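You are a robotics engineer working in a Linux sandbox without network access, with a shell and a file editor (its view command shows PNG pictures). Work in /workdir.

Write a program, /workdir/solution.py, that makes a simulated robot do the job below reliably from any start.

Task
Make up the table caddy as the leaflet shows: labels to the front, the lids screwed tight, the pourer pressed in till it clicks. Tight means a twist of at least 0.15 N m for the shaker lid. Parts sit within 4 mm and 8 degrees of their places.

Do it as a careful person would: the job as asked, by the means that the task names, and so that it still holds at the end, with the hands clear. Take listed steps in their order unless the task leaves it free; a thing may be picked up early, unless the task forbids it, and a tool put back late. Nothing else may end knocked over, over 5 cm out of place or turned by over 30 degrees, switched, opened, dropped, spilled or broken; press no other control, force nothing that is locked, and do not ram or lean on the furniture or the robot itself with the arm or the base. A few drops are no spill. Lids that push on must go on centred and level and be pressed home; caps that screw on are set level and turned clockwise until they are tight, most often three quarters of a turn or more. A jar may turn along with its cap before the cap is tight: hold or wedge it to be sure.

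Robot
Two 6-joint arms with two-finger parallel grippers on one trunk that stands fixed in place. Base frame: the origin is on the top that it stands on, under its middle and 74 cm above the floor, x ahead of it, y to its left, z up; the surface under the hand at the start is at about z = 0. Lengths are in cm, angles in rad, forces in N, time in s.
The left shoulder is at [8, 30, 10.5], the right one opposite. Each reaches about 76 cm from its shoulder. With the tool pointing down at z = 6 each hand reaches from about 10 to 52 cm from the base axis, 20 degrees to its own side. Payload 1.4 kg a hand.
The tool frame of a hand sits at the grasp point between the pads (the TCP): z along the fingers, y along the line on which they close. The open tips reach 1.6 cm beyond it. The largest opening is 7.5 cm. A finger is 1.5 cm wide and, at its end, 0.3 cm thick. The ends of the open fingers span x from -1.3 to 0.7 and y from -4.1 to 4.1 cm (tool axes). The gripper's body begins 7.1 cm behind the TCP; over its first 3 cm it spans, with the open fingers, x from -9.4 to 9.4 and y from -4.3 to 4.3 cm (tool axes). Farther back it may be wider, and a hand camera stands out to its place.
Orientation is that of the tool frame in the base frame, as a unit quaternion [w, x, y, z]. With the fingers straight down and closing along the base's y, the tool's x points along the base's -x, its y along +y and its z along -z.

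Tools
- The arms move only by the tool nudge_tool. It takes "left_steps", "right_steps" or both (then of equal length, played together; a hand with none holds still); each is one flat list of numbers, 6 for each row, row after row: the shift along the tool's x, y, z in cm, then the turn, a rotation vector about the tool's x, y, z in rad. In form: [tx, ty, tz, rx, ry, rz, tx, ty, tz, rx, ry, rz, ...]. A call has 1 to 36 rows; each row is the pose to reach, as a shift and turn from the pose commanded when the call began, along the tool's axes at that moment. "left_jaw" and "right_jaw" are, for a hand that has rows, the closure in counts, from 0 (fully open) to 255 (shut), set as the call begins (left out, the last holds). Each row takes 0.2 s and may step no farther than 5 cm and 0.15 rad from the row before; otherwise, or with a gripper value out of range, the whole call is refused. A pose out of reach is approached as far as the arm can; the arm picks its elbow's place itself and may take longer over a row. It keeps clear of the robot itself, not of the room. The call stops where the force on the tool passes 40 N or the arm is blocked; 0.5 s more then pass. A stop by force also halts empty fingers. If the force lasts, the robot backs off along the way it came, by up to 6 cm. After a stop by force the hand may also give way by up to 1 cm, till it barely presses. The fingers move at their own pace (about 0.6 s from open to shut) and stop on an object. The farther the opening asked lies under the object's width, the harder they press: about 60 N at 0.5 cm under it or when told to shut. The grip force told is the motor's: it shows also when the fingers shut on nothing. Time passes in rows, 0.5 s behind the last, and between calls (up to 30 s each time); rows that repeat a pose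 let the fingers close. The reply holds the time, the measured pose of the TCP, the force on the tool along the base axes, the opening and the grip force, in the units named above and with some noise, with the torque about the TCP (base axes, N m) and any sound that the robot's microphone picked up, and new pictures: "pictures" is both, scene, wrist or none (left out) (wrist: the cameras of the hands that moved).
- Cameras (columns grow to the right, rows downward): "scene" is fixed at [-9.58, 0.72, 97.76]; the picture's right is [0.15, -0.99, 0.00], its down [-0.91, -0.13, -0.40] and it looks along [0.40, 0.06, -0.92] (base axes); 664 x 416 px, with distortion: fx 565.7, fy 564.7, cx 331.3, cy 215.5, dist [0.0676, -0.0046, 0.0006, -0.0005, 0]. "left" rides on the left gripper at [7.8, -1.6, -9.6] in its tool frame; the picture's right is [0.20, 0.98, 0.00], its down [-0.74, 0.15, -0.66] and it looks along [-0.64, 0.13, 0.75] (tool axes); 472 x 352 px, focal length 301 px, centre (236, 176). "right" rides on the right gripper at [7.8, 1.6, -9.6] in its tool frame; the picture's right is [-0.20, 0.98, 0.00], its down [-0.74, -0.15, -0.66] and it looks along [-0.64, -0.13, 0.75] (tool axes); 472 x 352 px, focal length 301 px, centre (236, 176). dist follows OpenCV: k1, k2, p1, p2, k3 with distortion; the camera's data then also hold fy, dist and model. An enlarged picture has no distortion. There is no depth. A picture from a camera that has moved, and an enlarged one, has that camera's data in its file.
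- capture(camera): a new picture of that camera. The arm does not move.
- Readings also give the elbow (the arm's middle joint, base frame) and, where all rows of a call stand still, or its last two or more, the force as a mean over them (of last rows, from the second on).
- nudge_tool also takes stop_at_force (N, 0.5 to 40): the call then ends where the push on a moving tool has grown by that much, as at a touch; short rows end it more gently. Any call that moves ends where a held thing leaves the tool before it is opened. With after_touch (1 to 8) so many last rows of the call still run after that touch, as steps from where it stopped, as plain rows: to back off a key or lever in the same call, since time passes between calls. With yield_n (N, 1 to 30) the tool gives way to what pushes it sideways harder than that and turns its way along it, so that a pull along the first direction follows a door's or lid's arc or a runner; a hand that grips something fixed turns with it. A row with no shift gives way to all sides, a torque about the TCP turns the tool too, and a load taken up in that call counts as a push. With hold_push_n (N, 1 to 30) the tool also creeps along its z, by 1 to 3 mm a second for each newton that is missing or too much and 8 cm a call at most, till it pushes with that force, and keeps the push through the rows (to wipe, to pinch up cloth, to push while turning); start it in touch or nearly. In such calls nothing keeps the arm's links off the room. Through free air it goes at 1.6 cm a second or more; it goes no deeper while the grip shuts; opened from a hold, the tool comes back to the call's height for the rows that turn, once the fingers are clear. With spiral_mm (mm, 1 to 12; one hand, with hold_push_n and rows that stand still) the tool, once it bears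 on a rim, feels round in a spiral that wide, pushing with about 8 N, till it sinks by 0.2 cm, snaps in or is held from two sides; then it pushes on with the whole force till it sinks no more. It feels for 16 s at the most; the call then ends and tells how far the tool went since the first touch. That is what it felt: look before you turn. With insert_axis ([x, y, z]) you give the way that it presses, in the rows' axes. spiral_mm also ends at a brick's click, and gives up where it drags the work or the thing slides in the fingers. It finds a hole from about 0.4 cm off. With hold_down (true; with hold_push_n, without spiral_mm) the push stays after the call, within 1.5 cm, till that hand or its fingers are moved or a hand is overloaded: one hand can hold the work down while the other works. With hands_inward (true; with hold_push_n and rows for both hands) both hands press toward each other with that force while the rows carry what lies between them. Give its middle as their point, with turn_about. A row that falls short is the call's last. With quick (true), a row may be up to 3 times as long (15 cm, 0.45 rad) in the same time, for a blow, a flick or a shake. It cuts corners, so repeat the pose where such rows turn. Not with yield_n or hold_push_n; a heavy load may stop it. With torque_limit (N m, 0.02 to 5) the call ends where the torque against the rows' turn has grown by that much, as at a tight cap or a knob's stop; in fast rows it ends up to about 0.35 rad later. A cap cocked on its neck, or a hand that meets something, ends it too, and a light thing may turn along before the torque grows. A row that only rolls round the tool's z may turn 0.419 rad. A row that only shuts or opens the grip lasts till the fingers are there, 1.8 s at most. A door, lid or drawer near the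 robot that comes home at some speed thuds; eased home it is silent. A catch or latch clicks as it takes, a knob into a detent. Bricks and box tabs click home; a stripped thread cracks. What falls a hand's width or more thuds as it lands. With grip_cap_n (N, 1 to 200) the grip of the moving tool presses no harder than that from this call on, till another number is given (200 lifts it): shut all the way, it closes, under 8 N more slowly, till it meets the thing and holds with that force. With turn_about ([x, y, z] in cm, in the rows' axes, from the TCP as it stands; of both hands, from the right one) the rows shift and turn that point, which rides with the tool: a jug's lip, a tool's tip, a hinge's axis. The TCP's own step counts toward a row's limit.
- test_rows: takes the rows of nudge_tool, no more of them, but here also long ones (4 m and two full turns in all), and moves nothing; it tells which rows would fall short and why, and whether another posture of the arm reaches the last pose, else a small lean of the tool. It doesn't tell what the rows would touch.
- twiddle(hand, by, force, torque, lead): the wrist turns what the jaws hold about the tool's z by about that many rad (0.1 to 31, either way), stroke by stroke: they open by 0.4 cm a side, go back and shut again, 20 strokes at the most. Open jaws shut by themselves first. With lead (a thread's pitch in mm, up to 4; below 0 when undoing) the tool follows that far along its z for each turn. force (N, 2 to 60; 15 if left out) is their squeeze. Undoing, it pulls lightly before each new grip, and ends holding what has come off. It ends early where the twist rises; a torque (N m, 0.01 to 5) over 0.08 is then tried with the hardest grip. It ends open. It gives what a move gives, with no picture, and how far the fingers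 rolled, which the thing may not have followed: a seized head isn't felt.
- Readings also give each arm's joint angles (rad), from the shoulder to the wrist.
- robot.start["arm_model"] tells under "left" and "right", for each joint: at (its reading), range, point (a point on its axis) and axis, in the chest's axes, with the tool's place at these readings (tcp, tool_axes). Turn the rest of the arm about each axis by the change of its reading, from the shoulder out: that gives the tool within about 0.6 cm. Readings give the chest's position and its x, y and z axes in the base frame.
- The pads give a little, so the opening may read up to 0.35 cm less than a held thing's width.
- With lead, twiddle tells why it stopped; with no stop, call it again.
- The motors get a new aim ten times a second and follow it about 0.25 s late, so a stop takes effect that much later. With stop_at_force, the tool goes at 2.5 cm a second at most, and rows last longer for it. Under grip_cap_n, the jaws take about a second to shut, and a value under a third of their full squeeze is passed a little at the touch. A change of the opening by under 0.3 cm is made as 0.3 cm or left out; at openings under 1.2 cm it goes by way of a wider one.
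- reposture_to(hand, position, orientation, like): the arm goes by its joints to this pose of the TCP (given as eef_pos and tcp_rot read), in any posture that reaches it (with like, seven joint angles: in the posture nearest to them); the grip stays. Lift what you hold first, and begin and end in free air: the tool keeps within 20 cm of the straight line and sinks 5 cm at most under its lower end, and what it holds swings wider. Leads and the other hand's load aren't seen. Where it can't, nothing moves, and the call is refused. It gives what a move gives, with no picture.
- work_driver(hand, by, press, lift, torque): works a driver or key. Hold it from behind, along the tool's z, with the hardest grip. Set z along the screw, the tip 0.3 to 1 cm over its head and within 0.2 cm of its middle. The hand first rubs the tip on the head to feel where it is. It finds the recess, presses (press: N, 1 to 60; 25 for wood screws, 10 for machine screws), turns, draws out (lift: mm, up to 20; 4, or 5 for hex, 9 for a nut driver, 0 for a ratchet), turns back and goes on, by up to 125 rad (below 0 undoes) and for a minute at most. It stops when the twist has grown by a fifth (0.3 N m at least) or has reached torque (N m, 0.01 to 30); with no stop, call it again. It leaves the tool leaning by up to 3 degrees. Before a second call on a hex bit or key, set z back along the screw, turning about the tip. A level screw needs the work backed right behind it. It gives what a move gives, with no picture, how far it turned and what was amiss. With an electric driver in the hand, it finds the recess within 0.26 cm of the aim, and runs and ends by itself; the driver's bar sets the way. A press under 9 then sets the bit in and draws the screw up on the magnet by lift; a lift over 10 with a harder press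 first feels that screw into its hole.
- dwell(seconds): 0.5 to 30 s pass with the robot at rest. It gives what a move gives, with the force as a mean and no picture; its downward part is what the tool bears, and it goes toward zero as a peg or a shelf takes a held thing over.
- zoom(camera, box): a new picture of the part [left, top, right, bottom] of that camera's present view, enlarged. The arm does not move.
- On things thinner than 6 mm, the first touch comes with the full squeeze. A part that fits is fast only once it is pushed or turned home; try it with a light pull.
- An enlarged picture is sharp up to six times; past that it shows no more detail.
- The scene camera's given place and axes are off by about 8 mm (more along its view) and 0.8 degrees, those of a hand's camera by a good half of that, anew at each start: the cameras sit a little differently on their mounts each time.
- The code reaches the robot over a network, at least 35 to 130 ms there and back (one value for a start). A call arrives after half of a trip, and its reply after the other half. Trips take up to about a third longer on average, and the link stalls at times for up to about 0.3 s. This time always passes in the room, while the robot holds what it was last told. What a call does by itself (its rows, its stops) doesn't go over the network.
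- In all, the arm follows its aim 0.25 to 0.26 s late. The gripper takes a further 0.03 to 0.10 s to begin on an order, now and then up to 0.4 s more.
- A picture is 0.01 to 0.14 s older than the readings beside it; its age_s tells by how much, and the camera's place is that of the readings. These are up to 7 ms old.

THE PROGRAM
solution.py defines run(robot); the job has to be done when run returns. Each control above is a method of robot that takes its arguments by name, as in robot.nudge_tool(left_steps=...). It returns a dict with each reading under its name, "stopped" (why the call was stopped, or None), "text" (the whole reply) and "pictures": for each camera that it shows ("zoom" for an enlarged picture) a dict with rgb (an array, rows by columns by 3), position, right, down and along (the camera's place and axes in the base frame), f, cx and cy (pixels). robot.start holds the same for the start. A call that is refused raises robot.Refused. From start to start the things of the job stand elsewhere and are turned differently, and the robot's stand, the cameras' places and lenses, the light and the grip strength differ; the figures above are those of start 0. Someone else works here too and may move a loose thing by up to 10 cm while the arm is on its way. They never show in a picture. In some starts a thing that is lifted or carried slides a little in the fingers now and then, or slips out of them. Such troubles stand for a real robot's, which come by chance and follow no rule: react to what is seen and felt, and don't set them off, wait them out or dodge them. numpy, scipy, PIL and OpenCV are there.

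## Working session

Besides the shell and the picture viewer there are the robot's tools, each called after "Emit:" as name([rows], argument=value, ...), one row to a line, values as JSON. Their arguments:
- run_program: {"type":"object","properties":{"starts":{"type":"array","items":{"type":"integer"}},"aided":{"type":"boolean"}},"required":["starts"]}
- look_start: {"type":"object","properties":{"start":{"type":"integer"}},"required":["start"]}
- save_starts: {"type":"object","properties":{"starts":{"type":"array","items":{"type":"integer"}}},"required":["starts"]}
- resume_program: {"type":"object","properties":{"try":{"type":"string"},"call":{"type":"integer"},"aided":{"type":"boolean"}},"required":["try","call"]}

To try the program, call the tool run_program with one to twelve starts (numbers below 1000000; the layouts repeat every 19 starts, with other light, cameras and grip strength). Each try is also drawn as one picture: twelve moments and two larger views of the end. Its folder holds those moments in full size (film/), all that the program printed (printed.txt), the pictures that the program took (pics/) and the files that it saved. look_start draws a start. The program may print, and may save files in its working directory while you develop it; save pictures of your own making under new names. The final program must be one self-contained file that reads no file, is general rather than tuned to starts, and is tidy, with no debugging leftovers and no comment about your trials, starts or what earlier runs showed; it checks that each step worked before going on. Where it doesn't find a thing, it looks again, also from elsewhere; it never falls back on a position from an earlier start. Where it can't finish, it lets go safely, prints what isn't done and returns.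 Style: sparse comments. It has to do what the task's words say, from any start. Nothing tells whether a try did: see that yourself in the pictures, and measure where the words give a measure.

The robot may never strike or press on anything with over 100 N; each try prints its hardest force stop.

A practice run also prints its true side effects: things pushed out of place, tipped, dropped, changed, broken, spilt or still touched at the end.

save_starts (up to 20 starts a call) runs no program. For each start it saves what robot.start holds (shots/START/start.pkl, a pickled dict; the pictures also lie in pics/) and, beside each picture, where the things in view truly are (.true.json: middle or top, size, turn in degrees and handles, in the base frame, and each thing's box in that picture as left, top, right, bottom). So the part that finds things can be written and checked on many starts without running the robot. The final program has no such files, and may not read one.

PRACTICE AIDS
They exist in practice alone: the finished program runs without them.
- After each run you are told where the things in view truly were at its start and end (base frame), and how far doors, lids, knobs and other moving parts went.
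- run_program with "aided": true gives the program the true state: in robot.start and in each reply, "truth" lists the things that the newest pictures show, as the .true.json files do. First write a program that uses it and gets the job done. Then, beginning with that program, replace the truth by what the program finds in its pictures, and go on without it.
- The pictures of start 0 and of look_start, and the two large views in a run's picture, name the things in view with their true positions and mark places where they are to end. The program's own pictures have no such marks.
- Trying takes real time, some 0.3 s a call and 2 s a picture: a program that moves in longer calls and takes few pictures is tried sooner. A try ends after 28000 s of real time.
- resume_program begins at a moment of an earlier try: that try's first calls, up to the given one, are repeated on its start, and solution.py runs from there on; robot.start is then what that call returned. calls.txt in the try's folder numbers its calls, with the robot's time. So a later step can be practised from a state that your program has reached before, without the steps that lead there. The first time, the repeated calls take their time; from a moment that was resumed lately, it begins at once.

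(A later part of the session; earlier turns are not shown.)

```bash
cd /workdir && cat src/e_arm.py
```

```text
from d_room import *  # BUILD
from scipy.sparse.csgraph import dijkstra


# ---------------------------------------------------------------- the arms

# What sets an arm apart from its readings: foot, joint zeros, sag per N m, backlash, the camera's seat.
ERROR_MEAN = np.r_[0.2, 0, -0.07, np.zeros(6), 0, 7.5e-4, 7e-4, 0.0044, 0.0124, 0.016,
                   -0.002, -1e-4, 0, -1e-4, -2e-4, -6e-4, np.zeros(6)]
ERROR_SPREAD = np.r_[[0.06] * 3, 0.007, 0.006, 0.007, 0.028, 0.025, 0.048, 1e-5, 3e-4, 6e-4, 0.002, 0.004, 0.008,
                     [5e-4] * 6, 0.25, 0.32, 0.6, 0.006, 0.004, 0.004]
HOME = backward(pose(FLANGE[:3, :3], (33.7, 0, 12)))
FULL_OPENING = 7.5


def picture_pose(picture):
    axes = np.c_[picture["right"], picture["down"], picture["along"]]
    return pose(Rotation.from_matrix(axes).as_matrix(), picture["position"])


class Arm:
    """One arm. Joint angles are those that its motors read; poses are where the tool truly is."""

    def __init__(self, robot, side, room):
        self.robot, self.side, self.sign, self.room = robot, side, SIDES[side], room
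        self.foot, self.errors = shift((6.0, 30.0 * self.sign, 0.0)), ERROR_MEAN.copy()
        self.way, self.other = np.zeros(6), None
        self.held = self.grip = self.hold = self.clasp = None
        self.margin, self.random = 2.5, np.random.default_rng(0)
        self.note(robot.start)
        self.aim = self.read
        self.lens = Shot(robot.start["pictures"][side], None)
        self.seat = inv(self.read) @ picture_pose(robot.start["pictures"][side])
        self.postures, self.cameras = self.stances(), (None, None)

    def note(self, reply):
        self.reply, self.opening = reply, reply[self.side + "_opening"]
        turn = Rotation.from_quat(np.roll(reply[self.side + "_tcp_rot"], -1))
        self.read = pose(turn.as_matrix(), reply[self.side + "_eef_pos"])
        self.q = backward(inv(self.foot) @ self.read)
        if self.held:
            self.held.T = self.tool() @ self.grip

    def base(self, errors):
        return self.foot @ shift(errors[..., :3] + forward(HOME)[0][:3, 3] - forward(HOME + errors[..., 3:9])[0][..., :3, 3])

    def true_joints(self, q, way, errors):
        return q + errors[..., 3:9] + errors[..., 9:15] * gravity_torques(q) + errors[..., 15:21] * way

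    def tool(self, q=None, way=0.0, errors=None):
        q, way = (self.q, self.way) if q is None else (q, way)
        errors = self.errors if errors is None else errors
        return self.base(errors) @ forward(self.true_joints(q, way, errors))[0]

    def mount(self, errors=None):
        return self.seat @ twist((self.errors if errors is None else errors)[..., 21:])

    def solve(self, T, way=0.0):
        true = q = backward(inv(self.base(self.errors)) @ T)
        for _ in range(2):
            q = q + true - self.true_joints(q, way, self.errors)
        return q

    def leeway(self, q):
        return np.minimum(room_to_limits(q), room_to_limits(q + self.errors[3:9]) + 0.01)

    # ------------------------------------------------------------ room to move

    def spheres(self, Q, opening, load=None):
        T, joints, axes = forward(Q + self.errors[3:9] + self.errors[9:15] * gravity_torques(Q))
        hand = hand_spheres(self.sign, opening)
        hand = hand if load is None else np.r_[hand, load]
        elbow, wrist, centre = joints[:, 2], joints[:, 3], joints[:, 4]
        links = [elbow + (wrist - elbow) * t for t in (0.25, 0.5, 0.75, 1.0)]
        links += [centre + axes[:, 4] * d for d in (0.0, 3.5, 6.5)] + [(wrist + centre) / 2 + axes[:, 4] * 5]
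        P = np.concatenate([apply(T, hand[:, :3]), np.stack(links, 1)], 1)
        return apply(self.base(self.errors), P), np.r_[hand[:, 3], [4.2] * 4, [3.5] * 4]

    def load(self):
        if not self.held:
            return None
        spheres = self.held.spheres()
        return np.c_[apply(self.grip, spheres[:, :3]), spheres[:, 3]]

    def outline(self):
        P, radii = self.spheres(self.q[None], self.opening, self.load())
        return [slab(part.min(0) - 3, part.max(0) + 3) for part in (P[0, :-8], P[0, -8:])]

    def obstacles(self, skip=(), alone=False):
        return self.room.solids((self.held, *skip)) + ([] if alone else self.other.outline())

    def gaps(self, Q, opening=None, skip=(), load=None, alone=False):
        opening, solids = self.opening if opening is None else opening, self.obstacles(skip, alone)
        parts = np.array_split(Q, len(Q) // 1000 + 1)
        return np.concatenate([clearance(*self.spheres(part, opening, load), solids) for part in parts])

    def trace(self, a, b, step, turn):
        """Joint angles on the straight way from a to b, close enough for the given tool steps."""
        T = self.tool(np.linspace(a, b, 9))
        far, turned = apart(T[:-1], T[1:])
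        return np.linspace(a, b, int(8 * max(far.max() / step, turned.max() / turn)) + 2)

    def retreat(self, q, way, distances):
        """Postures that take the tool away from that of q, leaning it outward as far as the wrist needs."""
        T, across = forward(q)[0], rot(2, q[0])
        leans = across @ rot(1, -np.arange(0, 1.2, 0.02)) @ across.T
        Q = backward(pose(leans @ T[:3, :3], T[:3, 3] + np.outer(distances, way)[:, None]))
        good = self.leeway(Q) > 0
        return Q[np.arange(len(Q)), good.argmax(1)][good.any(1)]

    def route(self, goal):
        """Corners of a free way to the goal. A load is kept low and level."""
        ends, load, solids = np.array([self.q, goal]), self.load(), self.obstacles()
        tools, slack = self.tool(ends), np.minimum(self.gaps(ends, load=load) - 0.15, self.margin)
        ups = (tools @ self.grip)[:, :3, 2] if self.held else None

        def free(Q):
            T = self.tool(Q)
            need = [s + growth * np.maximum(norm(T[:, :3, 3] - end[:3, 3], axis=1) - 1, 0) for s, end in zip(slack, tools)]
            ok = clearance(*self.spheres(Q, self.opening, load), solids) >= np.minimum(np.min(need, 0), self.margin)
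            return ok & ((T @ self.grip)[:, 2, 2] > ups[:, 2].min() - 0.25) if self.held else ok

        for growth, spread in ((0.25, 1.0), (0.1, 1.0), (0.1, 3.0), (0.03, 1.5), (0.0, 1.5)):
            if free(self.trace(self.q, goal, 1.2, 0.1)).all():
                return [goal]
            seeds = np.concatenate([self.retreat(q, way, (2, 4, 7, 11, 16))
                                    for q, T in zip(ends, tools) for way in (UP, -T[:3, 2])])
            (a, b), (t, scale) = self.random.choice(np.r_[ends, seeds], (2, 1500)), self.random.random((2, 1500, 1))
            Q = a + t * (b - a) + self.random.normal(size=(1500, 6)) * scale * spread * (0.3, 0.25, 0.2, 0.3, 0.2, 0.4)
            Q[:, 3] = np.minimum(Q[:, 3], UPPER[3] - 0.06)
            Q = np.r_[seeds, Q[self.leeway(Q) > 0][:700]]
            Q = np.r_[ends, Q[free(Q)][:160]]
            T = self.tool(Q)
            cost = norm(T[:, None, :3, 3] - T[:, :3, 3], axis=2) + 8 * norm(Q[:, None] - Q, axis=2) + 4
            if self.held:
                cost *= 1 + np.maximum(T[:, None, 2, 3], T[:, 2, 3]) / 12
            checked = set()
            while len(checked) < 250:
                length, before = dijkstra(cost, indices=1, return_predecessors=True)
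                if np.isinf(length[0]):
                    break
                way = [0]
                while way[-1] != 1:
                    way.append(before[way[-1]])
                for i, j in zip(way, way[1:]):
                    if (i, j) not in checked:
                        checked.add((i, j))
                        if not free(self.trace(Q[i], Q[j], 1.2, 0.1)).all():
                            cost[i, j] = cost[j, i] = np.inf
                            break
                else:
                    return list(Q[way[1:]])
        return None

    # ------------------------------------------------------------ moving

    def send(self, aims, jaw=None, **options):
        """Plays one call's rows and keeps track of the pose that is commanded after it."""
        rows = {self.side + "_steps": untwist(inv(self.aim) @ np.array(aims)).ravel().tolist()}
        if jaw is not None:
            rows[self.side + "_jaw"] = int(np.clip(round(255 * (1 - jaw / FULL_OPENING)), 0, 255))
        before = self.q
        self.note(self.robot.nudge_tool(**rows, **options))
        self.way = np.clip(self.way + (self.q - before) / 0.004, -1, 1)
        far, turned = apart(self.read, aims[-1])
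        short = far > 4 or turned > 0.25 or any(key.startswith(self.side + " hand out of reach") for key in self.reply)
        stopped = self.reply["stopped"] or ("out of reach" if short else None)
        self.aim = self.read if stopped else aims[-1]
        return stopped

    def play(self, Q, **options):
        """Runs through joint angles, a row each; tells why it stopped early, if it did."""
        aims = self.foot @ forward(np.asarray(Q))[0]
        for part in np.array_split(aims, (len(aims) + 35) // 36):
            stopped = self.send(part, **options)
            if stopped:
                return stopped
        return None

    def aimed(self):
        return backward(inv(self.foot) @ self.aim)

    def travel(self, goal):
        corners = self.route(goal)
        if corners is None:
            raise Trouble(f"no free way for the {self.side} arm")
        step, turn = (2.0, 0.09) if self.held else (3.5, 0.13)
        corners = [self.aimed()] + corners
        Q = np.concatenate([self.trace(a, b, step, turn)[1:] for a, b in zip(corners, corners[1:])])
        Q = np.r_[[corners[0]] * 2, Q, [goal] * 2]
        stopped = self.play((Q[:-2] + Q[1:-1] + Q[2:]) / 3)
        self.way = np.where(np.abs(goal - corners[-2]) > 0.01, np.sign(goal - corners[-2]), self.way)
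        if stopped:
            raise Trouble(f"the {self.side} arm was stopped on its way: {stopped}")

    def line(self, A, B, step=1.0, turn=0.08):
        far, turned = apart(A, B)
        t = np.linspace(0, 1, int(max(far / step, turned / turn)) + 2)[1:]
        T = between(A, B, t)
        T[:, :3, 3] = A[:3, 3] + np.outer(t, B[:3, 3] - A[:3, 3])
        return self.solve(T)

    def glide(self, T, step=1.0, **options):
        """Moves the tool straight to a pose."""
        Q = self.line(self.tool(self.aimed()), T, step)
        if not (room_to_limits(Q) > -0.04).all():
            raise Trouble(f"out of the {self.side} arm's reach")
        return self.play(np.r_[Q, Q[-1:]], **options)

    def settle(self, T, near=0.05, tries=10, strain=0.03):
        """Creeps through the joints' friction till the tool is at T."""
        plain = self.solve(T)
        for _ in range(tries):
            far, turned = apart(self.tool(), T)
            if far < near and turned < near / 8:
                return
            miss = self.solve(T, self.way) - self.q
            turning_back = (miss * self.way < 0) & (np.abs(miss) > 0.0008)
            step = miss + 0.002 * np.sign(miss) * turning_back
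            if self.play(self.trace(self.aimed(), plain + np.clip(self.aimed() + step - plain, -strain, strain), 1.0, 0.1)):
                return

    def jaws(self, opening, **options):
        self.send([self.aim] * 4, opening, **options)

    def emptied(self):
        return self.opening < 0.55 * self.clasp

    def withdraw(self, distance):
        """Draws the hand back along its fingers, as far as it can go."""
        T = self.tool(self.aimed())
        Q = self.line(T, T @ shift(-distance * UP), 0.7)
        Q = Q[np.cumprod(room_to_limits(Q) > -0.02) > 0]
        if len(Q):
            self.play(np.r_[Q, Q[-1:]])

    def rise(self):
        Q = np.r_[[self.aimed()], self.retreat(self.aimed(), UP, np.arange(1.5, max(26 - self.aim[2, 3], 3), 1.5))]
        if len(Q) > 1:
            self.play(np.concatenate([self.trace(a, b, 2.0, 0.1)[1:] for a, b in zip(Q, Q[1:])]))

    def park(self):
        rests = np.array([[turn * self.sign, -0.55, 0.05, -0.25, 0.0, 0.0] for turn in (0.9, 0.6, 0.3, 0.0)])
        if np.abs(self.q - rests).max(1).min() > 0.05:
            self.travel(rests[np.argmax(self.gaps(rests) > 2.5)])

    # ------------------------------------------------------------ seeing

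    def blinds(self):
        """Convex pieces of the hand, in its camera's frame."""
        return [apply(inv(self.mount()), piece) for piece in finger_corners(self.opening)]

    def look(self, around=None):
        """A picture from the hand camera, enlarged round the given points."""
        half, centre = self.lens.size / 2, None
        if around is not None:
            uv = np.clip(self.lens.pixels(apply(inv(self.tool() @ self.mount()), around)), 0, self.lens.size)
            half = half * np.clip(((uv.max(0) - uv.min(0) + 24) / self.lens.size).max(), 0.2, 1)
            centre = np.clip((uv.max(0) + uv.min(0)) / 2, half, self.lens.size - half)
        if half[0] < 0.45 * self.lens.size[0]:
            box = np.r_[np.ceil(centre - half), np.floor(centre + half)].tolist()
            picture = self.robot.zoom(camera=self.side, box=box)["pictures"]["zoom"]
        else:
            picture = self.robot.capture(camera=self.side)["pictures"][self.side]
        shot = Shot(picture, None)
        shot.arm, shot.way = self, self.way
        shot.q = backward(inv(self.foot) @ picture_pose(picture) @ inv(self.seat))
        shot.T = self.tool(shot.q, shot.way) @ self.mount()
        for piece in self.blinds():
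            shot.cover(piece, 0.008 * self.margin ** 2)
        return shot

    def stances(self):
        """Many postures from which the camera looks down on the table."""
        Q = self.random.uniform((-1.7, -0.9, -1.0, -1.9, -1.25, -1.9), (1.7, 1.3, 1.1, -0.12, 1.25, 1.9), (160000, 6))
        T = self.foot @ forward(Q)[0]
        x, y, z = T[:, :3, 3].T
        keep = (z > 6) & (z < 38) & (x > 10) & (x < 56) & (y * self.sign > -20) & (T[:, 2, 2] < -0.35)
        return Q[keep & ((T @ self.seat)[:, 2, 2] < -0.25)]

    def sights(self, points):
        """For each stance: the camera's place, and which of the points are in its picture."""
        if self.cameras[0] is not self.errors:
            self.cameras = self.errors, self.tool(self.postures) @ self.mount()
        self.lens.covered[:] = 0
        for piece in self.blinds():
            self.lens.cover(piece, 0.04)
        self.lens.covered[:8], self.lens.covered[:, :8], self.lens.covered[:, -8:] = 1, 1, 1
        Q = apply(inv(self.cameras[1]), points)
        return self.cameras[1][:, :3, 3], self.lens.open_at(self.lens.pixels(Q)) & (Q[..., 2] > 4)

    def take_stance(self, merit, bonus=None):
        """Goes to the free stance of most merit; bonus(i) may add to that of the best few."""
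        merit = merit - 0.04 * norm(self.postures - self.q, axis=1)
        best = np.argsort(-merit)[:1500]
        best = best[self.gaps(self.postures[best], load=self.load()) > self.margin + 0.5]
        if self.held:
            best = best[(self.tool(self.postures[best]) @ self.grip)[:, 2, 2] > min(0.7, self.held.T[2, 2] - 0.2)]
        best = best[:40]
        if bonus:
            best = best[np.argsort([-merit[i] - bonus(i) for i in best])]
        for i in best[:4]:
            if self.route(self.postures[i]):
                self.travel(self.postures[i])
                return i
        raise Trouble(f"the {self.side} arm finds no place to look from")
```

```bash
cd /workdir && cat src/f_calib.py src/g_sight.py
```

```text
from e_arm import *  # BUILD


# ---------------------------------------------------------------- calibration on the caddy

def screen_off(shot, things):
    shot.screens = [(thing, thing.T, faces) for thing in things for faces in thing.kind.shape.bodies]
    return shot


def find_caddy(shot):
    places = grid(np.arange(24, 46, 0.6), np.arange(-22, 27, 0.6), (-0.08, 0, 0.08))
    poses = pose(rot(2, places[:, 2]), places * (1, 1, 0))
    score = sum(edge_scores(CADDY.shape, part, shot, 4, 200)[0] for part in (poses, shift((0, 0, 2)) @ poses))
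    fits = [lock_on_caddy(shot, poses[i], 0.06) for i in distinct(places, score, 2.5, 5)]
    return max(fits, key=lambda fit: fit.score * fit.support)


def lock_on_caddy(shot, T, reach):
    starts = sweep(CADDY.shape, T, shot, reach) if reach else [T]
    fits = [fit_edges(CADDY.shape, start, [shot], stiffness(2, 2, 2, 0.1, 0.1, 0.1)) for start in starts]
    return max(fits, key=lambda fit: fit.score * fit.support)


class Calibration:
    """Finds the caddy's place and both arms' errors from how the caddy appears in their pictures."""

    def __init__(self, arms, caddy):
        self.arms, self.caddy, self.sightings = arms, caddy, {arm: [] for arm in arms}
        self.place = np.r_[caddy.T[:2, 3], 0.0]

    def add(self, shot, fit):
        if fit.amount < 60 or fit.support < 0.6:
            return False
        doubt = np.linalg.inv(fit.info + 1e-3 * np.eye(6)) + np.linalg.inv(stiffness(0.03, 0.03, 0.03, 1e-3, 4e-3, 1e-3))
        self.sightings[shot.arm].append((shot.q, shot.way, inv(shot.T) @ fit.T, np.linalg.cholesky(np.linalg.inv(doubt)).T))
        return True

    def misses(self, arm, X):
        q, way, seen, weight = (np.array(part) for part in zip(*self.sightings[arm]))
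        caddy, errors = pose(rot(2, X[:, 2]), X[:, :3] * (1, 1, 0))[:, None], X[:, None, 3:]
        return (weight @ untwist(inv(caddy) @ arm.tool(q, way, errors) @ arm.mount(errors) @ seen)[..., None])[..., 0]

    def update(self):
        n = len(ERROR_MEAN)
        mean, hold = np.r_[self.place, ERROR_MEAN, ERROR_MEAN], 1 / np.r_[5, 5, 0.05, ERROR_SPREAD, ERROR_SPREAD] ** 2
        x = np.concatenate([self.place] + [arm.errors for arm in self.arms])
        for scale in (100, 30, 10, 5, 5):
            H, g = np.diag(hold), hold * (x - mean)
            for k, arm in enumerate(self.arms):
                if self.sightings[arm]:
                    own = np.r_[0:3, 3 + n * k:3 + n * (k + 1)]
                    r = self.misses(arm, x[own] + 1e-5 * np.eye(n + 4, n + 3, -1))
                    r = (r / np.sqrt(1 + (r[0] ** 2).sum(1, keepdims=True) / scale ** 2)).reshape(n + 4, -1)
                    J = (r[1:] - r[0]) / 1e-5
                    H[np.ix_(own, own)] += J @ J.T
                    g[own] += J @ r[0]
            x = x - np.linalg.solve(H, g)
        self.place, self.caddy.T = x[:3], pose(rot(2, x[2]), (x[0], x[1], 0))
        for arm, errors in zip(self.arms, x[3:].reshape(2, n)):
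            arm.errors = errors

    def good(self, arm):
        if not self.sightings[arm]:
            return 0
        return int((norm(self.misses(arm, np.r_[self.place, arm.errors][None])[0], axis=1) < 6).sum())
from f_calib import *  # BUILD


# ---------------------------------------------------------------- finding things

SURE, LIKELY = 0.76, 0.6


def ramp(x, zero, one):
    return np.clip((x - zero) / (one - zero), 0, 1)


def raw_tones(shot):
    """Greenness (which warm or cool light leaves alone), warmth and brightness, as logarithms."""
    L = np.log(shot.smooth + 4)
    return np.dstack([L @ np.float32([-0.6, 1, -0.4]), L[..., 0] - L[..., 2], L.mean(2)])


def usual_tone(shots):
    return np.median(np.concatenate([raw_tones(shot)[shot.covered == 0][::7] for shot in shots]), 0)


def pixels_per_cm(shot):
    return shot.f * max(-shot.T[2, 2], 0.5) / max(shot.eye[2] - 2, 8)


def cue(shot, name):
    """How much each pixel looks like the named thing, from 0 to 1."""
    if name not in shot.cache:
        green, warm, bright = np.moveaxis(raw_tones(shot) - np.r_[shot.arm.tint[:2], usual_tone([shot])[2]], 2, 0)
        plain = ramp(np.abs(green), 0.06, 0.035) * ramp(warm, 0.02, -0.08)
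        if name == "cheese":
            like = ramp(green, 0.04, 0.08) * ramp(green, 0.21, 0.16) * ramp(warm, -0.05, 0.05) * ramp(warm, 0.75, 0.55)
        elif name == "chilli":
            like = ramp(green, -0.1, -0.2)
        elif name == "oregano":
            like = ramp(green, 0.07, 0.15) * ramp(warm - green, 0.1, -0.02)
        elif name == "oil":
            like = ramp(green, 0.08, 0.2) * ramp(warm - 2 * green, -0.1, 0.05)
        elif name == "lid":
            disc = cv2.getStructuringElement(cv2.MORPH_ELLIPSE, (2 * int(0.22 * pixels_per_cm(shot)) + 3,) * 2)
            dots = ramp(cv2.morphologyEx(bright, cv2.MORPH_BLACKHAT, disc), 0.05, 0.2) * plain
            like = ramp(cv2.GaussianBlur(dots, (0, 0), 0.3 * pixels_per_cm(shot)), 0.04, 0.2)
        elif name == "bright":
            like = ramp(bright, -0.3, 0.5)
        else:
            like = plain * ramp(bright, -0.25, -0.55)
        shot.cache[name] = like.astype(np.float16)
    return shot.cache[name]


def votes(name, shots, points, size):
    """How much the shots agree that a blob of the named look lies at each point."""
    total, count = np.zeros(len(points)), np.zeros(len(points))
    for shot in shots:
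        open_, sigma = (shot.covered == 0).astype(np.float32), 0.5 * size * pixels_per_cm(shot)
        Q = apply(inv(shot.T), points)
        uv = shot.pixels(Q)
        inside = shot.open_at(uv) & (Q[:, 2] > 3)
        total += inside * shot.at(cv2.GaussianBlur(cue(shot, name) * open_, (0, 0), sigma), uv)
        count += inside * shot.at(cv2.GaussianBlur(open_, (0, 0), sigma), uv)
    return total / (count + 0.7)


def colour_scores(name, kind, poses, shot):
    """For many poses at once: how much of the thing's coloured part shows its colour, and how much is in view."""
    M = inv(shot.T) @ poses
    Q, normals = apply(M, kind.skin[:, :3]), kind.skin[:, 3:] @ np.swapaxes(M[:, :3, :3], 1, 2)
    uv = shot.pixels(Q)
    area = np.maximum(-(unit(Q) * normals).sum(-1), 0) * shot.open_at(uv) * (Q[..., 2] > 3)
    return (area * shot.at(cue(shot, name), uv)).sum(1), area.sum(1)


def appraise(name, kind, poses, shots):
    """Evidence for each of many like poses, from colour and from rough edges."""
    edges = np.sum([edge_scores(kind.shape, poses, shot, max(1, round(0.2 * pixels_per_cm(shot))), 80)
                    for shot in shots], 0)
    colour = np.sum([colour_scores(name, kind, poses, shot) for shot in shots], 0)
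    return 2 * edges[0] / (edges[1] + 20) + colour[0] / (colour[1] + 2)


def in_view(shots, p):
    return [shot for shot in shots if apply(inv(shot.T), p)[2] > 3 and shot.open_at(shot.project(p))]


def spread(thing, T, frame, *sigmas):
    """Information that holds a thing at T, given how far it may shift and turn along the axes of a frame."""
    A = adjoint(inv(frame) @ T)
    return A.T @ stiffness(*sigmas) @ A + np.diag([0] * 5 + [1e5 * thing.kind.round])


def on_table(thing, T, slide, lift, tilt, turn):
    return spread(thing, T, shift(apply(T, thing.kind.heart)), slide, slide, lift, tilt, tilt, turn)


def coloured(thing, fit, shots):
    score, amount = np.sum([colour_scores(thing.name, thing.kind, fit.T[None], shot) for shot in shots], 0)[:, 0]
    fit.colour = score / (amount + 1)
    return fit


def merit(fit):
    return fit.score / (fit.amount + 15) + 0.25 * fit.colour


def track(thing, T, shot, prior):
    """The best fit near T to one close picture. It is tried from several sides, as glass shows each edge twice."""
    shape, scale = thing.kind.shape, shot.f / norm(shot.eye - apply(T, thing.kind.middle))
    draws = np.random.default_rng(0).normal(size=(1500, 6)) * np.linspace(0, 1.3, 1500)[:, None] ** 0.5
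    poses = T @ twist(draws @ np.linalg.inv(np.linalg.cholesky(prior)))
    score, amount = edge_scores(shape, poses, shot, max(1, round(0.08 * scale)))
    marks = shot.project(apply(poses, shape.P[::len(shape.P) // 4])).reshape(len(poses), -1)
    starts = poses[[0] + distinct(marks, score / (amount + 15), 0.4 * scale, 7)]
    widths = np.geomspace(max(0.14 * scale, 2), max(0.04 * scale, 1), 4)

    def worth(fit):
        away = untwist(inv(T) @ fit.T)
        return fit.score / (fit.amount + 15) - 0.004 * away @ prior @ away

    best = max((fit_edges(shape, start, [shot], prior, widths, anchor=T, owner=thing) for start in starts), key=worth)
    return fit_edges(shape, best.T, [shot], prior, widths[[2, 3, 3]], anchor=T, owner=thing)


def fuse(thing, T, shots, floors=()):
    """Joins the fits to several close pictures, each of whose cameras may be a little off."""
    fits = [track(thing, T, shot, on_table(thing, T, 0.4, 0.3, 0.06, 0.1)) for shot in shots]
    doubt = np.linalg.inv(on_table(thing, T, 0.2, 0.2, 0.01, 0.01))
    weights = [fit.support ** 2 * np.linalg.inv(np.linalg.inv(fit.info + np.eye(6)) + doubt) for fit in fits]
    pull = sum(weight @ untwist(inv(T) @ fit.T) for weight, fit in zip(weights, fits))
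    T = T @ twist(np.linalg.solve(sum(weights) + 1e-3 * np.eye(6), pull))
    level = thing.kind.seated(T, floors) if floors else None
    return coloured(thing, Fit(T if level is None else level, *np.sum([(f.score, f.amount) for f in fits], 0)), shots)


def refit(thing, T, shots, room):
    """Fits a loose thing to all the shots at once, and seats it level if it nearly is."""
    shape, widths = thing.kind.shape, (6, 4, 3, 2, 1.4, 1)
    fit = fit_edges(shape, T, shots, on_table(thing, T, 1, 0.25, 0.1, 0.3), widths, 0.12, owner=thing)
    T = thing.kind.seated(fit.T, room.floors(apply(fit.T, thing.kind.middle)))
    if T is not None:
        seated = fit_edges(shape, T, shots, on_table(thing, T, 1, 0.08, 0.001, 0.3), widths, 0.12, owner=thing)
        fit = seated if seated.support > fit.support - 0.03 else fit
    return coloured(thing, fit, shots)


def examine(thing, spot, shots, room):
    """The best fits among all the ways in which the thing may rest with its coloured part near a spot."""
    kind, steps, starts, scores = thing.kind, np.arange(-2, 3) * 0.6, [], []
    for R, lift in kind.rests:
        floors = [0.0] if 0.1 < R[2, 2] < 0.99 else room.floors(spot + R @ (kind.middle - kind.heart))
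        offsets = grid(steps, steps, np.array(floors) + lift - (kind.corners @ R[2]).min())
        poses = pose(R, offsets + (spot - R @ kind.heart) * (1, 1, 0))
        score = appraise(thing.name, kind, poses, shots)
        starts.append(poses[score.argmax()])
        scores.append(score.max())
    starts = np.array(starts)
    picked = set(np.argsort(scores)[-2:]) | set(distinct(starts[:, :3, 2], scores, 0.25, 5))
    return sorted((refit(thing, starts[i], shots, room) for i in picked), key=merit, reverse=True)


def make_out(thing, shots, room):
    """The best fit to close pictures of a thing that is about where it was thought to be."""
    kind, fits = thing.kind, examine(thing, thing.heart, shots, room)
    starts = [fits[i].T for i in distinct(np.array([f.T[:3, 2] for f in fits]), [merit(f) for f in fits], 0.15, 2)]
    if abs(starts[0][2, 2]) < 0.3:
        heart = apply(starts[0], kind.heart)
        starts.append(shift(heart) @ spin(2, np.pi) @ shift(-heart) @ starts[0])
    return max((fuse(thing, T, shots, room.floors(apply(T, kind.middle))) for T in starts + [thing.T]), key=merit)


def search(thing, shots, area, room):
    """Fits at the likeliest free places within an area (x0, y0, x1, y1), the best first."""
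    kind, fits = thing.kind, []
    heights = np.unique([np.round((kind.heart - kind.corners) @ R[2] + lift + 0.4).max() for R, lift in kind.rests])
    points = grid(np.arange(area[0], area[2], 0.7), np.arange(area[1], area[3], 0.7), heights)
    points = points[room.gap(points, thing) > 0.9]
    vote = votes(thing.name, shots, points, kind.blob) - 0.6 * votes(thing.name, shots, points, 3.5 * kind.blob)
    for i in distinct(points, vote, 3.5, 4 if thing.name in PRINT else 10):
        nearest = sorted(in_view(shots, points[i]), key=lambda shot: norm(shot.eye - points[i]) / shot.f)
        if vote[i] > max(0.06, 0.4 * vote.max()) and nearest and all(merit(fit) < SURE for fit in fits):
            fit = examine(thing, points[i], nearest[:5], room)[0]
            if room.gap(apply(fit.T, kind.heart[None]), thing) > 0.5:
                fits.append(fit)
    return sorted(fits, key=merit, reverse=True)


def word_match(thing, T, shot):
    """How well the front of a jar at T shows its word; None if that side is not in good view."""
    width, height, ink = PRINT[thing.name]
    ys, zs = np.arange(1.9, -1.91, -0.05), thing.kind.label + np.arange(1.1, -1.11, -0.05)
    P = apply(T, grid(zs, ys, [-2.33])[:, ::-1])
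    uv, way = shot.project(P), shot.eye - P.mean(0)
    plain = shot.open_at(uv[::9]) & shot.clear(P[::9], thing)
    if -unit(way) @ T[:3, 0] < 0.3 or shot.f / norm(way) < 12 or plain.mean() < 0.9:
        return None
    canvas = cv2.putText(np.zeros((120, 600), np.uint8), thing.name.upper(), (20, 90), cv2.FONT_HERSHEY_SIMPLEX, 2.5, 255, 9)
    x, y, w, h = cv2.boundingRect(canvas)
    word = cv2.resize(np.float32(canvas[y:y + h, x:x + w]), (round(20 * width), round(20 * height)), interpolation=cv2.INTER_AREA)
    word = cv2.GaussianBlur(np.pad(word, ((4, 4), (1, 1))), (0, 0), 1.2)
    patch = ink * np.log(shot.sample(shot.smooth, uv.reshape(len(zs), len(ys), 2)).mean(2) + 10)
    patch, word = (cv2.GaussianBlur(a, (0, 0), 0.8) - cv2.GaussianBlur(a, (0, 0), 4) for a in (patch, word))
    return float(cv2.matchTemplate(patch, word, cv2.TM_CCOEFF_NORMED).max())


def read_sides(thing, shots):
    """For each side of a jar, the best match with its word; NaN for a side not yet seen."""
    marks = [[word_match(thing, thing.T @ spin(2, k * np.pi / 2), shot) for shot in shots] for k in range(4)]
    return np.array([max((mark for mark in side if mark is not None), default=np.nan) for side in marks])


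def find_large(kind, shots, places, count):
    """Fits of a large thing that stands on the table at one of the places (x, y, turn)."""
    poses = pose(rot(2, places[:, 2]), places * (1, 1, 0))
    score, amount = np.sum([edge_scores(kind.shape, poses, shot, 4, 90) for shot in shots], 0)
    fits = [fit_edges(kind.shape, poses[i], shots, stiffness(2, 2, 0.03, 0.002, 0.002, 0.1), (6, 4, 3, 2, 1.4, 1), 0.1)
            for i in distinct(places, score / (amount + 100), 3.0, count)]
    return sorted(fits, key=lambda fit: -fit.score / (fit.amount + 100))
```

```bash
cd /workdir && cat src/h_bench.py src/i_plan.py
```

```text
from g_sight import *  # BUILD


# ---------------------------------------------------------------- getting to know the table

PARTS = [("oil", CRUET), ("oregano", SHAKER), ("chilli", SHAKER), ("cheese", SHAKER), ("lid", LID), ("lid", LID),
         ("lid", LID), ("sign", SIGN), ("pourer", POURER)]


class Bench:
    """The two arms and what they have found out."""

    def __init__(self, robot):
        self.robot, self.room = robot, Room()
        self.arms = [Arm(robot, side, self.room) for side in SIDES]
        self.arms[0].other, self.arms[1].other = self.arms[::-1]
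        self.caddy = self.calibration = None
        self.shots = []

    def use(self, arm):
        arm.other.park()
        return arm

    def wake(self):
        self.room.unknown = [slab((14, -75, 0), (70, 75, 16)),
                             slab((0, -75, 0), (20, 75, 32), T=shift((43, 0, 0)) @ spin(1, np.pi / 6))]
        for arm in self.arms:
            arm.rise()
            arm.jaws(0)
        for arm in self.arms:
            arm.park()
        self.search_caddy()
        for arm in self.arms:
            self.study_caddy(self.use(arm), 5)
            arm.tint = usual_tone([shot for shot in self.shots if shot.arm is arm])
            self.survey(arm, 4)
        self.take_stock()
        self.room.unknown = []
        for arm in self.arms[::-1]:
            self.study_caddy(self.use(arm), 4)
            arm.margin = 1.3

    def search_caddy(self):
        for y, arm in itertools.product((0, 12, -12), self.arms):
            points = grid((27, 43), y + np.arange(-24, 25, 6), (3,))
            eyes, seen = self.use(arm).sights(points)
            arm.take_stance(3 * seen.mean(1) + unit(eyes - points.mean(0))[:, 2])
            fit = find_caddy(arm.look())
            if fit.support > 0.68 and fit.amount > 200:
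                self.caddy = self.room.add(Thing("caddy", CADDY, fit.T))
                self.calibration = Calibration(self.arms, self.caddy)
                self.calibration.add(self.sight_caddy(arm)[0], fit)
                self.calibration.update()
                x, y = self.caddy.T[:2, 3]
                return self.room.fence(x + 36, y + 63, y - 76)
        raise Trouble("the caddy is not to be seen")

    def sight_caddy(self, arm):
        shot = screen_off(arm.look(), [thing for thing in self.room.things if thing is not self.caddy])
        self.shots.append(shot)
        return shot, lock_on_caddy(shot, self.caddy.T, 0.16 if self.calibration.good(arm) < 3 else 0.04)

    def study_caddy(self, arm, count):
        """Looks at the caddy from postures unlike those so far."""
        points = apply(self.caddy.T, grid((-5, 5), (-14, -5, 5, 14), (3,)))
        tried, goal = [q for q, *_ in self.calibration.sightings[arm]], self.calibration.good(arm) + count
        for _ in range(2 * count):
            eyes, seen = arm.sights(points)
            far = norm(eyes - points.mean(0), axis=1)
            novelty = np.min([norm((arm.postures - q) * (1.5, 1, 1, 1.5, 1.5, 0.6), axis=1) for q in tried or [arm.q]], 0)
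            i = arm.take_stance(novelty - 0.03 * far - 10 * np.maximum(0.75 - seen.mean(1), 0) - (far > 42)
                                - ((eyes[:, 2] - 3) / far < 0.5))
            tried.append(arm.postures[i])
            if self.calibration.add(*self.sight_caddy(arm)):
                self.calibration.update()
            if self.calibration.good(arm) >= goal:
                return
        raise Trouble(f"the {arm.side} arm could not be calibrated")

    # ------------------------------------------------------------ the parts

    def survey(self, arm, count, points=None):
        """Looks over an arm's side of the table, or the given points, from where they have been seen least."""
        if points is None:
            points = grid(np.arange(16, 62, 5), self.caddy.T[1, 3] + arm.sign * np.arange(8, 56, 5), [3])
        self.use(arm).jaws(0)
        for _ in range(count):
            eyes, seen = arm.sights(points)
            cover = sum((shot.open_at(shot.project(points)) & (norm(points - shot.eye, axis=1) < 50)
                         for shot in self.shots), np.zeros(len(points)))
            worth = (seen * ramp(norm(eyes[:, None] - points, axis=2), 70, 35)) @ 0.45 ** cover / (0.45 ** cover).sum()
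            novelty = np.min([norm(eyes - shot.eye, axis=1) for shot in self.shots[-4:]] or [eyes[:, 0]], 0)
            arm.take_stance(4 * worth + 0.03 * np.minimum(novelty, 15))
            self.shots.append(arm.look())

    def take_stock(self):
        for shot in self.shots:
            shot.T = shot.arm.tool(shot.q, shot.way) @ shot.arm.mount()
        x, y = self.caddy.T[:2, 3]
        places = grid(np.arange(x + 16, x + 36), np.arange(y - 30, y + 30), np.arange(-2, 3) * 0.05)
        self.room.add(Thing("leaflet", LEAFLET, find_large(LEAFLET, self.shots, places, 4)[0].T))
        boards = []
        for sign in (1, -1):
            places = grid(np.arange(x - 7, x + 7, 0.7), y + sign * np.arange(21, 36, 0.7), np.arange(-4, 5) * 0.05)
            boards.append(self.room.add(Thing("board", BOARD, find_large(BOARD, self.shots, places, 3)[0].T)))
        grey = min(boards, key=lambda board: votes("bright", self.shots, apply(board.T, grid((-9, 0, 9), (-5, 5), [1])), 2).mean())
        self.room.add(Thing("cup", CUP, grey.T @ shift(CUP_ON_BOARD)))
        for name, kind in PARTS:
            thing = Thing(name, kind, np.eye(4))
            self.seek(thing, (11, y - 52, x + 24, y + 52))
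            self.room.add(thing)
            if kind is SIGN and thing.T[2, 2] > 0.9:
                thing.faced = True
                self.room.add(Thing("rest", REST, thing.T @ shift((0, 0, -0.5))))

    def seek(self, thing, area):
        """Finds a thing in the latest pictures, and takes more where they don't show it."""
        for _ in range(3):
            fits = search(thing, [screen_off(shot, self.room.things) for shot in self.shots], area, self.room)
            say("   seek", thing.name, *("%.2f %.2f %.0f %.2f %s" % (merit(fit), fit.support, fit.amount, fit.colour, fit.T[:3, 3].round()) for fit in fits[:2]))  # DEBUG
            for fit in fits[:2]:
                thing.T, thing.faced = fit.T, False
                if merit(fit) > SURE or (merit(fit) > 0.5 and self.measure(thing)):
                    return
            area = self.room.area
            for arm in self.arms:
                self.survey(arm, 2)
        raise Trouble(f"the {thing.name} is not to be found")

    def close_up(self, thing, earlier, unread=()):
        """A near picture of a thing, from a new side; unread are outward normals of faces that are still to be seen."""
        points = apply(thing.T, block(thing.kind.corners.min(0) - 0.5, thing.kind.corners.max(0) + 0.5))
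        merits = {}
        for arm in self.arms:
            eyes, seen = arm.sights(np.r_[points, (points + thing.middle) / 2])
            far, way = norm(eyes - thing.middle, axis=1), unit(eyes - thing.middle)
            novelty = np.min([norm(way - unit(shot.eye - thing.middle), axis=1) for shot in earlier] or [far], 0)
            merits[arm] = (4 * seen.mean(1) - 0.04 * np.abs(far - 20) + 1.5 * np.minimum(novelty, 0.9)
                           - 2 * np.abs(way[:, 2] - 0.7) + sum(ramp(way @ n, 0.33, 0.5) for n in unread))
        arm = max(self.arms, key=lambda arm: np.sort(merits[arm])[-20] + 0.02 * arm.sign * thing.middle[1])
        others = screen_off(arm.lens, self.room.things)

        def in_sight(i):
            others.T = arm.cameras[1][i]
            return 4 * others.clear((points + thing.middle) / 2 + 0.3 * UP, thing).mean()

        self.use(arm).take_stance(merits[arm], in_sight)
        return screen_off(arm.look(points), self.room.things)

    def measure(self, thing, label=False):
        """Looks at a thing from two sides or more, if need be till its label's side is known; tells if it is there."""
        shots, unread = [], ()
        for _ in range(6):
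            shots.append(self.close_up(thing, shots, unread))
            fit = make_out(thing, shots, self.room)
            say("   measure", thing.name, len(shots), "%.2f %.2f %.0f %.2f" % (merit(fit), fit.support, fit.amount, fit.colour), shot=shots[-1], fits=[(thing, fit.T)])  # DEBUG
            if fit.colour < 0.3 or merit(fit) < min(0.36 + 0.08 * len(shots), LIKELY):
                return False
            thing.move_to(fit.T)
            if label and not thing.faced:
                unread = self.read_label(thing, shots)
            if len(shots) > 1 and merit(fit) > LIKELY + 0.05 and (thing.faced or not len(unread)):
                break
        return True

    def inspect(self, thing):
        for _ in range(3):
            if self.measure(thing, thing.name in PRINT):
                return
            self.relocate(thing)
        raise Trouble(f"the {thing.name} cannot be made out")

    def read_label(self, thing, shots):
        """Turns a jar's frame to its label, if that can be told; gives the sides that may still be looked at."""
        marks = read_sides(thing, shots)
        say("   marks", marks)  # DEBUG
        blank = marks < 0.58
        if np.nan_to_num(marks).max() > 0.68 or (blank.sum() == 3 and len(shots) > 2):
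            thing.T, thing.faced = thing.T @ spin(2, np.pi / 2 * np.nan_to_num(marks, nan=0.6).argmax()), True
        normals = -(thing.T[:3, :3] @ rot(2, np.arange(4) * np.pi / 2))[:, :, 0]
        return normals[(~blank | blank.all()) & (normals[:, 2] > -0.5)]

    def relocate(self, thing):
        """Looks round for a thing that is not where it was."""
        self.shots, (x, y, _) = [], thing.middle
        self.survey(self.arms[int(y < 0)], 3, grid(x + np.arange(-12, 13, 4), y + np.arange(-12, 13, 4), [3]))
        self.seek(thing, np.clip((x - 15, y - 15, x + 15, y + 15), self.room.area[:2] * 2, self.room.area[2:] * 2))
from h_bench import *  # BUILD


# ---------------------------------------------------------------- choosing holds

DOWN = pose(np.diag([-1.0, 1.0, -1.0]))
SPARE, LIFT, REGRASP = 1.6, 3.8, 6.0


def raised(T, height):
    return shift(np.multiply.outer(height, UP)) @ T


def backed(T, distance):
    return T @ shift(-np.multiply.outer(distance, UP))


class Holds:
    """The ways to take a kind of thing: tool poses G in its frame, and for each the width, drawback and standoff.

    A family is (width, drawback, turns about the thing's axis, tilts from above, heights on the axis, depths short of it).
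    """

    def __init__(self, kind, *families):
        rows = np.concatenate([grid([width], [drawback], *rest) for width, drawback, *rest in families])
        width, drawback, turn, tilt, height, depth = rows.T
        G = backed(pose(rot(2, np.radians(turn)) @ rot(1, np.radians(tilt)), np.outer(height, UP)) @ DOWN, depth)
        backs, gaps = np.arange(0, 8.1, 0.5), np.zeros((17, len(G)))
        solids = [Solid(raised(s.T, 50), s.half, s.corner) for s in kind.solids]
        for w in np.unique(width):
            hand = hand_spheres(1, min(w + SPARE, FULL_OPENING))
            for i, back in enumerate(backs):
                gaps[i, width == w] = clearance(apply(raised(backed(G[width == w], back), 50), hand[:, :3]), hand[:, 3], solids)
        keep = (gaps.min(0) > 0.2) & (gaps[-1] > 1.3)
        self.G, self.width, self.tilt, self.usual = G[keep], width[keep], tilt[keep], drawback[keep] < 2
        self.drawback = (drawback + 0.6 * depth + np.minimum(np.abs(tilt), 45) / 45)[keep]
        self.standoff = np.maximum(backs[(gaps > 1.3).argmax(0)], 2.5)[keep]


def jar_holds(kind, heights):
    tilts = range(-120, 121, 15)
    return Holds(kind, (4.6, 0, range(0, 360, 90), tilts, heights, (0, 0.8)),
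                 (5.9, 4, range(45, 360, 90), tilts, heights, (0, 0.8)))


ROUND = range(0, 360, 15)
HOLDS = {
    SHAKER: jar_holds(SHAKER, (3.2, 4.6)),
    CRUET: jar_holds(CRUET, (4.4, 6.0, 7.3)),
    LID: Holds(LID, (4.4, 0, ROUND, range(-180, 180, 15), [0.95], [1.13])),
    POURER: Holds(POURER, (2.5, 0, ROUND, range(-30, 31, 15), [2.1], [1.15]),
                  (2.5, 0, ROUND, [s * t for s in (-1, 1) for t in range(45, 106, 15)], [2.3], [1.1]),
                  (0.66, 2, ROUND, (-105, -90, -75, -60, 60, 75, 90, 105), (4.4, 5.2), [1.0]),
                  (1.7, 2, ROUND, (-105, -90, -75, 75, 90, 105), [0.0], [1.1])),
    SIGN: Holds(SIGN, (0.48, 0, (90, 270), range(-105, 106, 15), (10.2, 11.7), [0]),
                (5.56, 1.9, (0, 180), range(-105, 106, 15), [11.5], (0, 1.45))),
}


def awkwardness(arm, thing, poses, lift, among=True):
    """For each pose of a thing and each hold on it, how hard it is for the arm to come and go; inf if it can't."""
    holds = HOLDS[thing.kind]
    tools = poses[:, None] @ holds.G
    cost = np.full(tools.shape[:2], np.inf)
    for width in np.unique(holds.width):
        opening = min(width + SPARE, FULL_OPENING)
        hand = hand_spheres(arm.sign, opening)[::2]
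        p, g = np.nonzero(among & (holds.width == width) & (tools[..., 2, 2] < 0.2))
        above = (tools[p, g, 2, :3] @ hand[:, :3].T - hand[:, 3]).min(1, initial=9) + tools[p, g, 2, 3] > 0
        p, g = p[above], g[above]
        T, back = tools[p, g], holds.standoff[g]
        stages = np.stack([T, backed(T, back / 2), backed(T, back), raised(T, lift)])
        near = (arm.leeway(backward(inv(arm.base(arm.errors)) @ stages) - arm.errors[3:9]) > 0).all(0)
        if near.any():
            Q, p, g = arm.solve(stages[:, near]), p[near], g[near]
            leeway = arm.leeway(Q).min(0)
            gap = arm.gaps(np.nan_to_num(Q).reshape(-1, 6), opening, (thing,), alone=True).reshape(4, -1).min(0)
            hard = 3 * ramp(leeway, 0.25, 0.02) ** 2 + 3 * ramp(gap, 1.3, 0.1) ** 2 + holds.drawback[g]
            cost[p, g] = np.where((leeway > 0.02) & (gap > 0.12), hard, np.inf)
    return cost


def on_floor(kind, T, floor):
    return raised(T, floor - apply(T, kind.corners)[..., 2].min(-1))


def resting_places(thing, room):
    """Poses on the free table where a thing may be set down: the usual way up, or lying as it is."""
    kind, y = thing.kind, room["caddy"].T[1, 3]
    solids = room.solids((thing,))
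    spots = grid(np.arange(15, 34), y + np.arange(-22, 23), [0.4])
    gap = np.min([s.distance(apply(inv(s.T), spots)) for s in solids], 0)
    spots = spots[distinct(spots, np.minimum(gap, 8) + 0.01 * spots[:, 0], 5, 6)] * (1, 1, 0)
    ways = [next(R for R, lift in kind.rests if not lift)]
    level = kind.seated(on_floor(kind, thing.T, 0), [0])
    if level is not None and abs(level[2, 2]) < 0.1 and kind is not SIGN:
        on_edge = kind.sides == 4 and np.abs(level[2, :2]).min() > 0.5
        ways += list(level[:3, :3] @ rot(2, np.radians([0, -45, 45] if on_edge else [0])))
    R = (rot(2, np.radians(np.arange(0, 360, 20)))[:, None] @ ways).reshape(-1, 3, 3)
    poses = on_floor(kind, pose(R, spots[:, None] - R @ kind.middle).reshape(-1, 4, 4), 0)
    spheres = thing.spheres()
    P = apply(poses, spheres[:, :3])
    return poses[np.min([s.distance(apply(inv(s.T), P)).min(1) for s in solids], 0) > 1.5]


@dataclass
class Goal:
    """Where a thing is to end, how high above that it is brought, and what each hold costs an arm there besides."""
    T: np.ndarray
    hover: float
    extra: object = lambda arm: 0.0


@dataclass
class Leg:
    """One carry: the thing, as the jaws will hold it, is taken from start to end."""
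    arm: Arm
    hold: int
    start: np.ndarray
    end: np.ndarray
    final: bool
    cost: float


def plan(arms, thing, goal, whim):
    """The first leg of the easiest way to a goal; without one, to an upright stand. whim shuffles the choice."""
    kind, holds = thing.kind, HOLDS[thing.kind]
    rolls = np.radians([0, -12, 12, -24, 24] if kind.sides == 4 and abs(thing.T[2, 2]) < 0.3 else [0])
    starts = on_floor(kind, thing.T @ spin(2, rolls), thing.corners[:, 2].min())
    take = np.array([awkwardness(arm, thing, starts, LIFT) + 8 * np.abs(rolls)[:, None] for arm in arms])
    take += whim * arms[0].random.random(take.shape)
    finals, finish = np.zeros((0, 4, 4)), np.zeros((2, 0, len(holds.G)))
    if goal:
        finals = goal.T @ kind.symmetries[:1 if thing.faced else None:15 if kind.round else 1]
        finish = np.array([awkwardness(arm, thing, finals, goal.hover) + goal.extra(arm) for arm in arms])
    ends, put, direct = finals, finish, finish.min(1, initial=np.inf)
    total = take.min(1) + direct
    for among in (holds.usual | np.isfinite(take).any((0, 1)), True):
        if total.min() < (np.inf if among is True else take.min() + min(direct.min(), 99) + REGRASP):
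            break
        places = resting_places(thing, arms[0].room)
        rest = np.array([awkwardness(arm, thing, places, LIFT, among) for arm in arms])
        to_go = np.where((places[:, 2, 2] > 0.9) & (goal is None), 0, np.inf)
        for _ in range(3):
            onward = np.minimum(direct, (rest + to_go[:, None] + REGRASP).min(1, initial=np.inf))
            to_go = np.minimum(to_go, (rest + onward[:, None]).min((0, 2)))
        ends, put = np.r_[finals, places], np.concatenate([finish, rest + to_go[:, None] + REGRASP], 1)
        total = take.min(1) + put.min(1, initial=np.inf)
    if np.isinf(total.min()):
        raise Trouble(f"no arm can bring the {thing.name} to its place")
    a, g = np.unravel_index(total.argmin(), total.shape)
    end = put[a, :, g].argmin()
    return Leg(arms[a], g, starts[take[a, :, g].argmin()], ends[end], end < len(finals), total.min())
```

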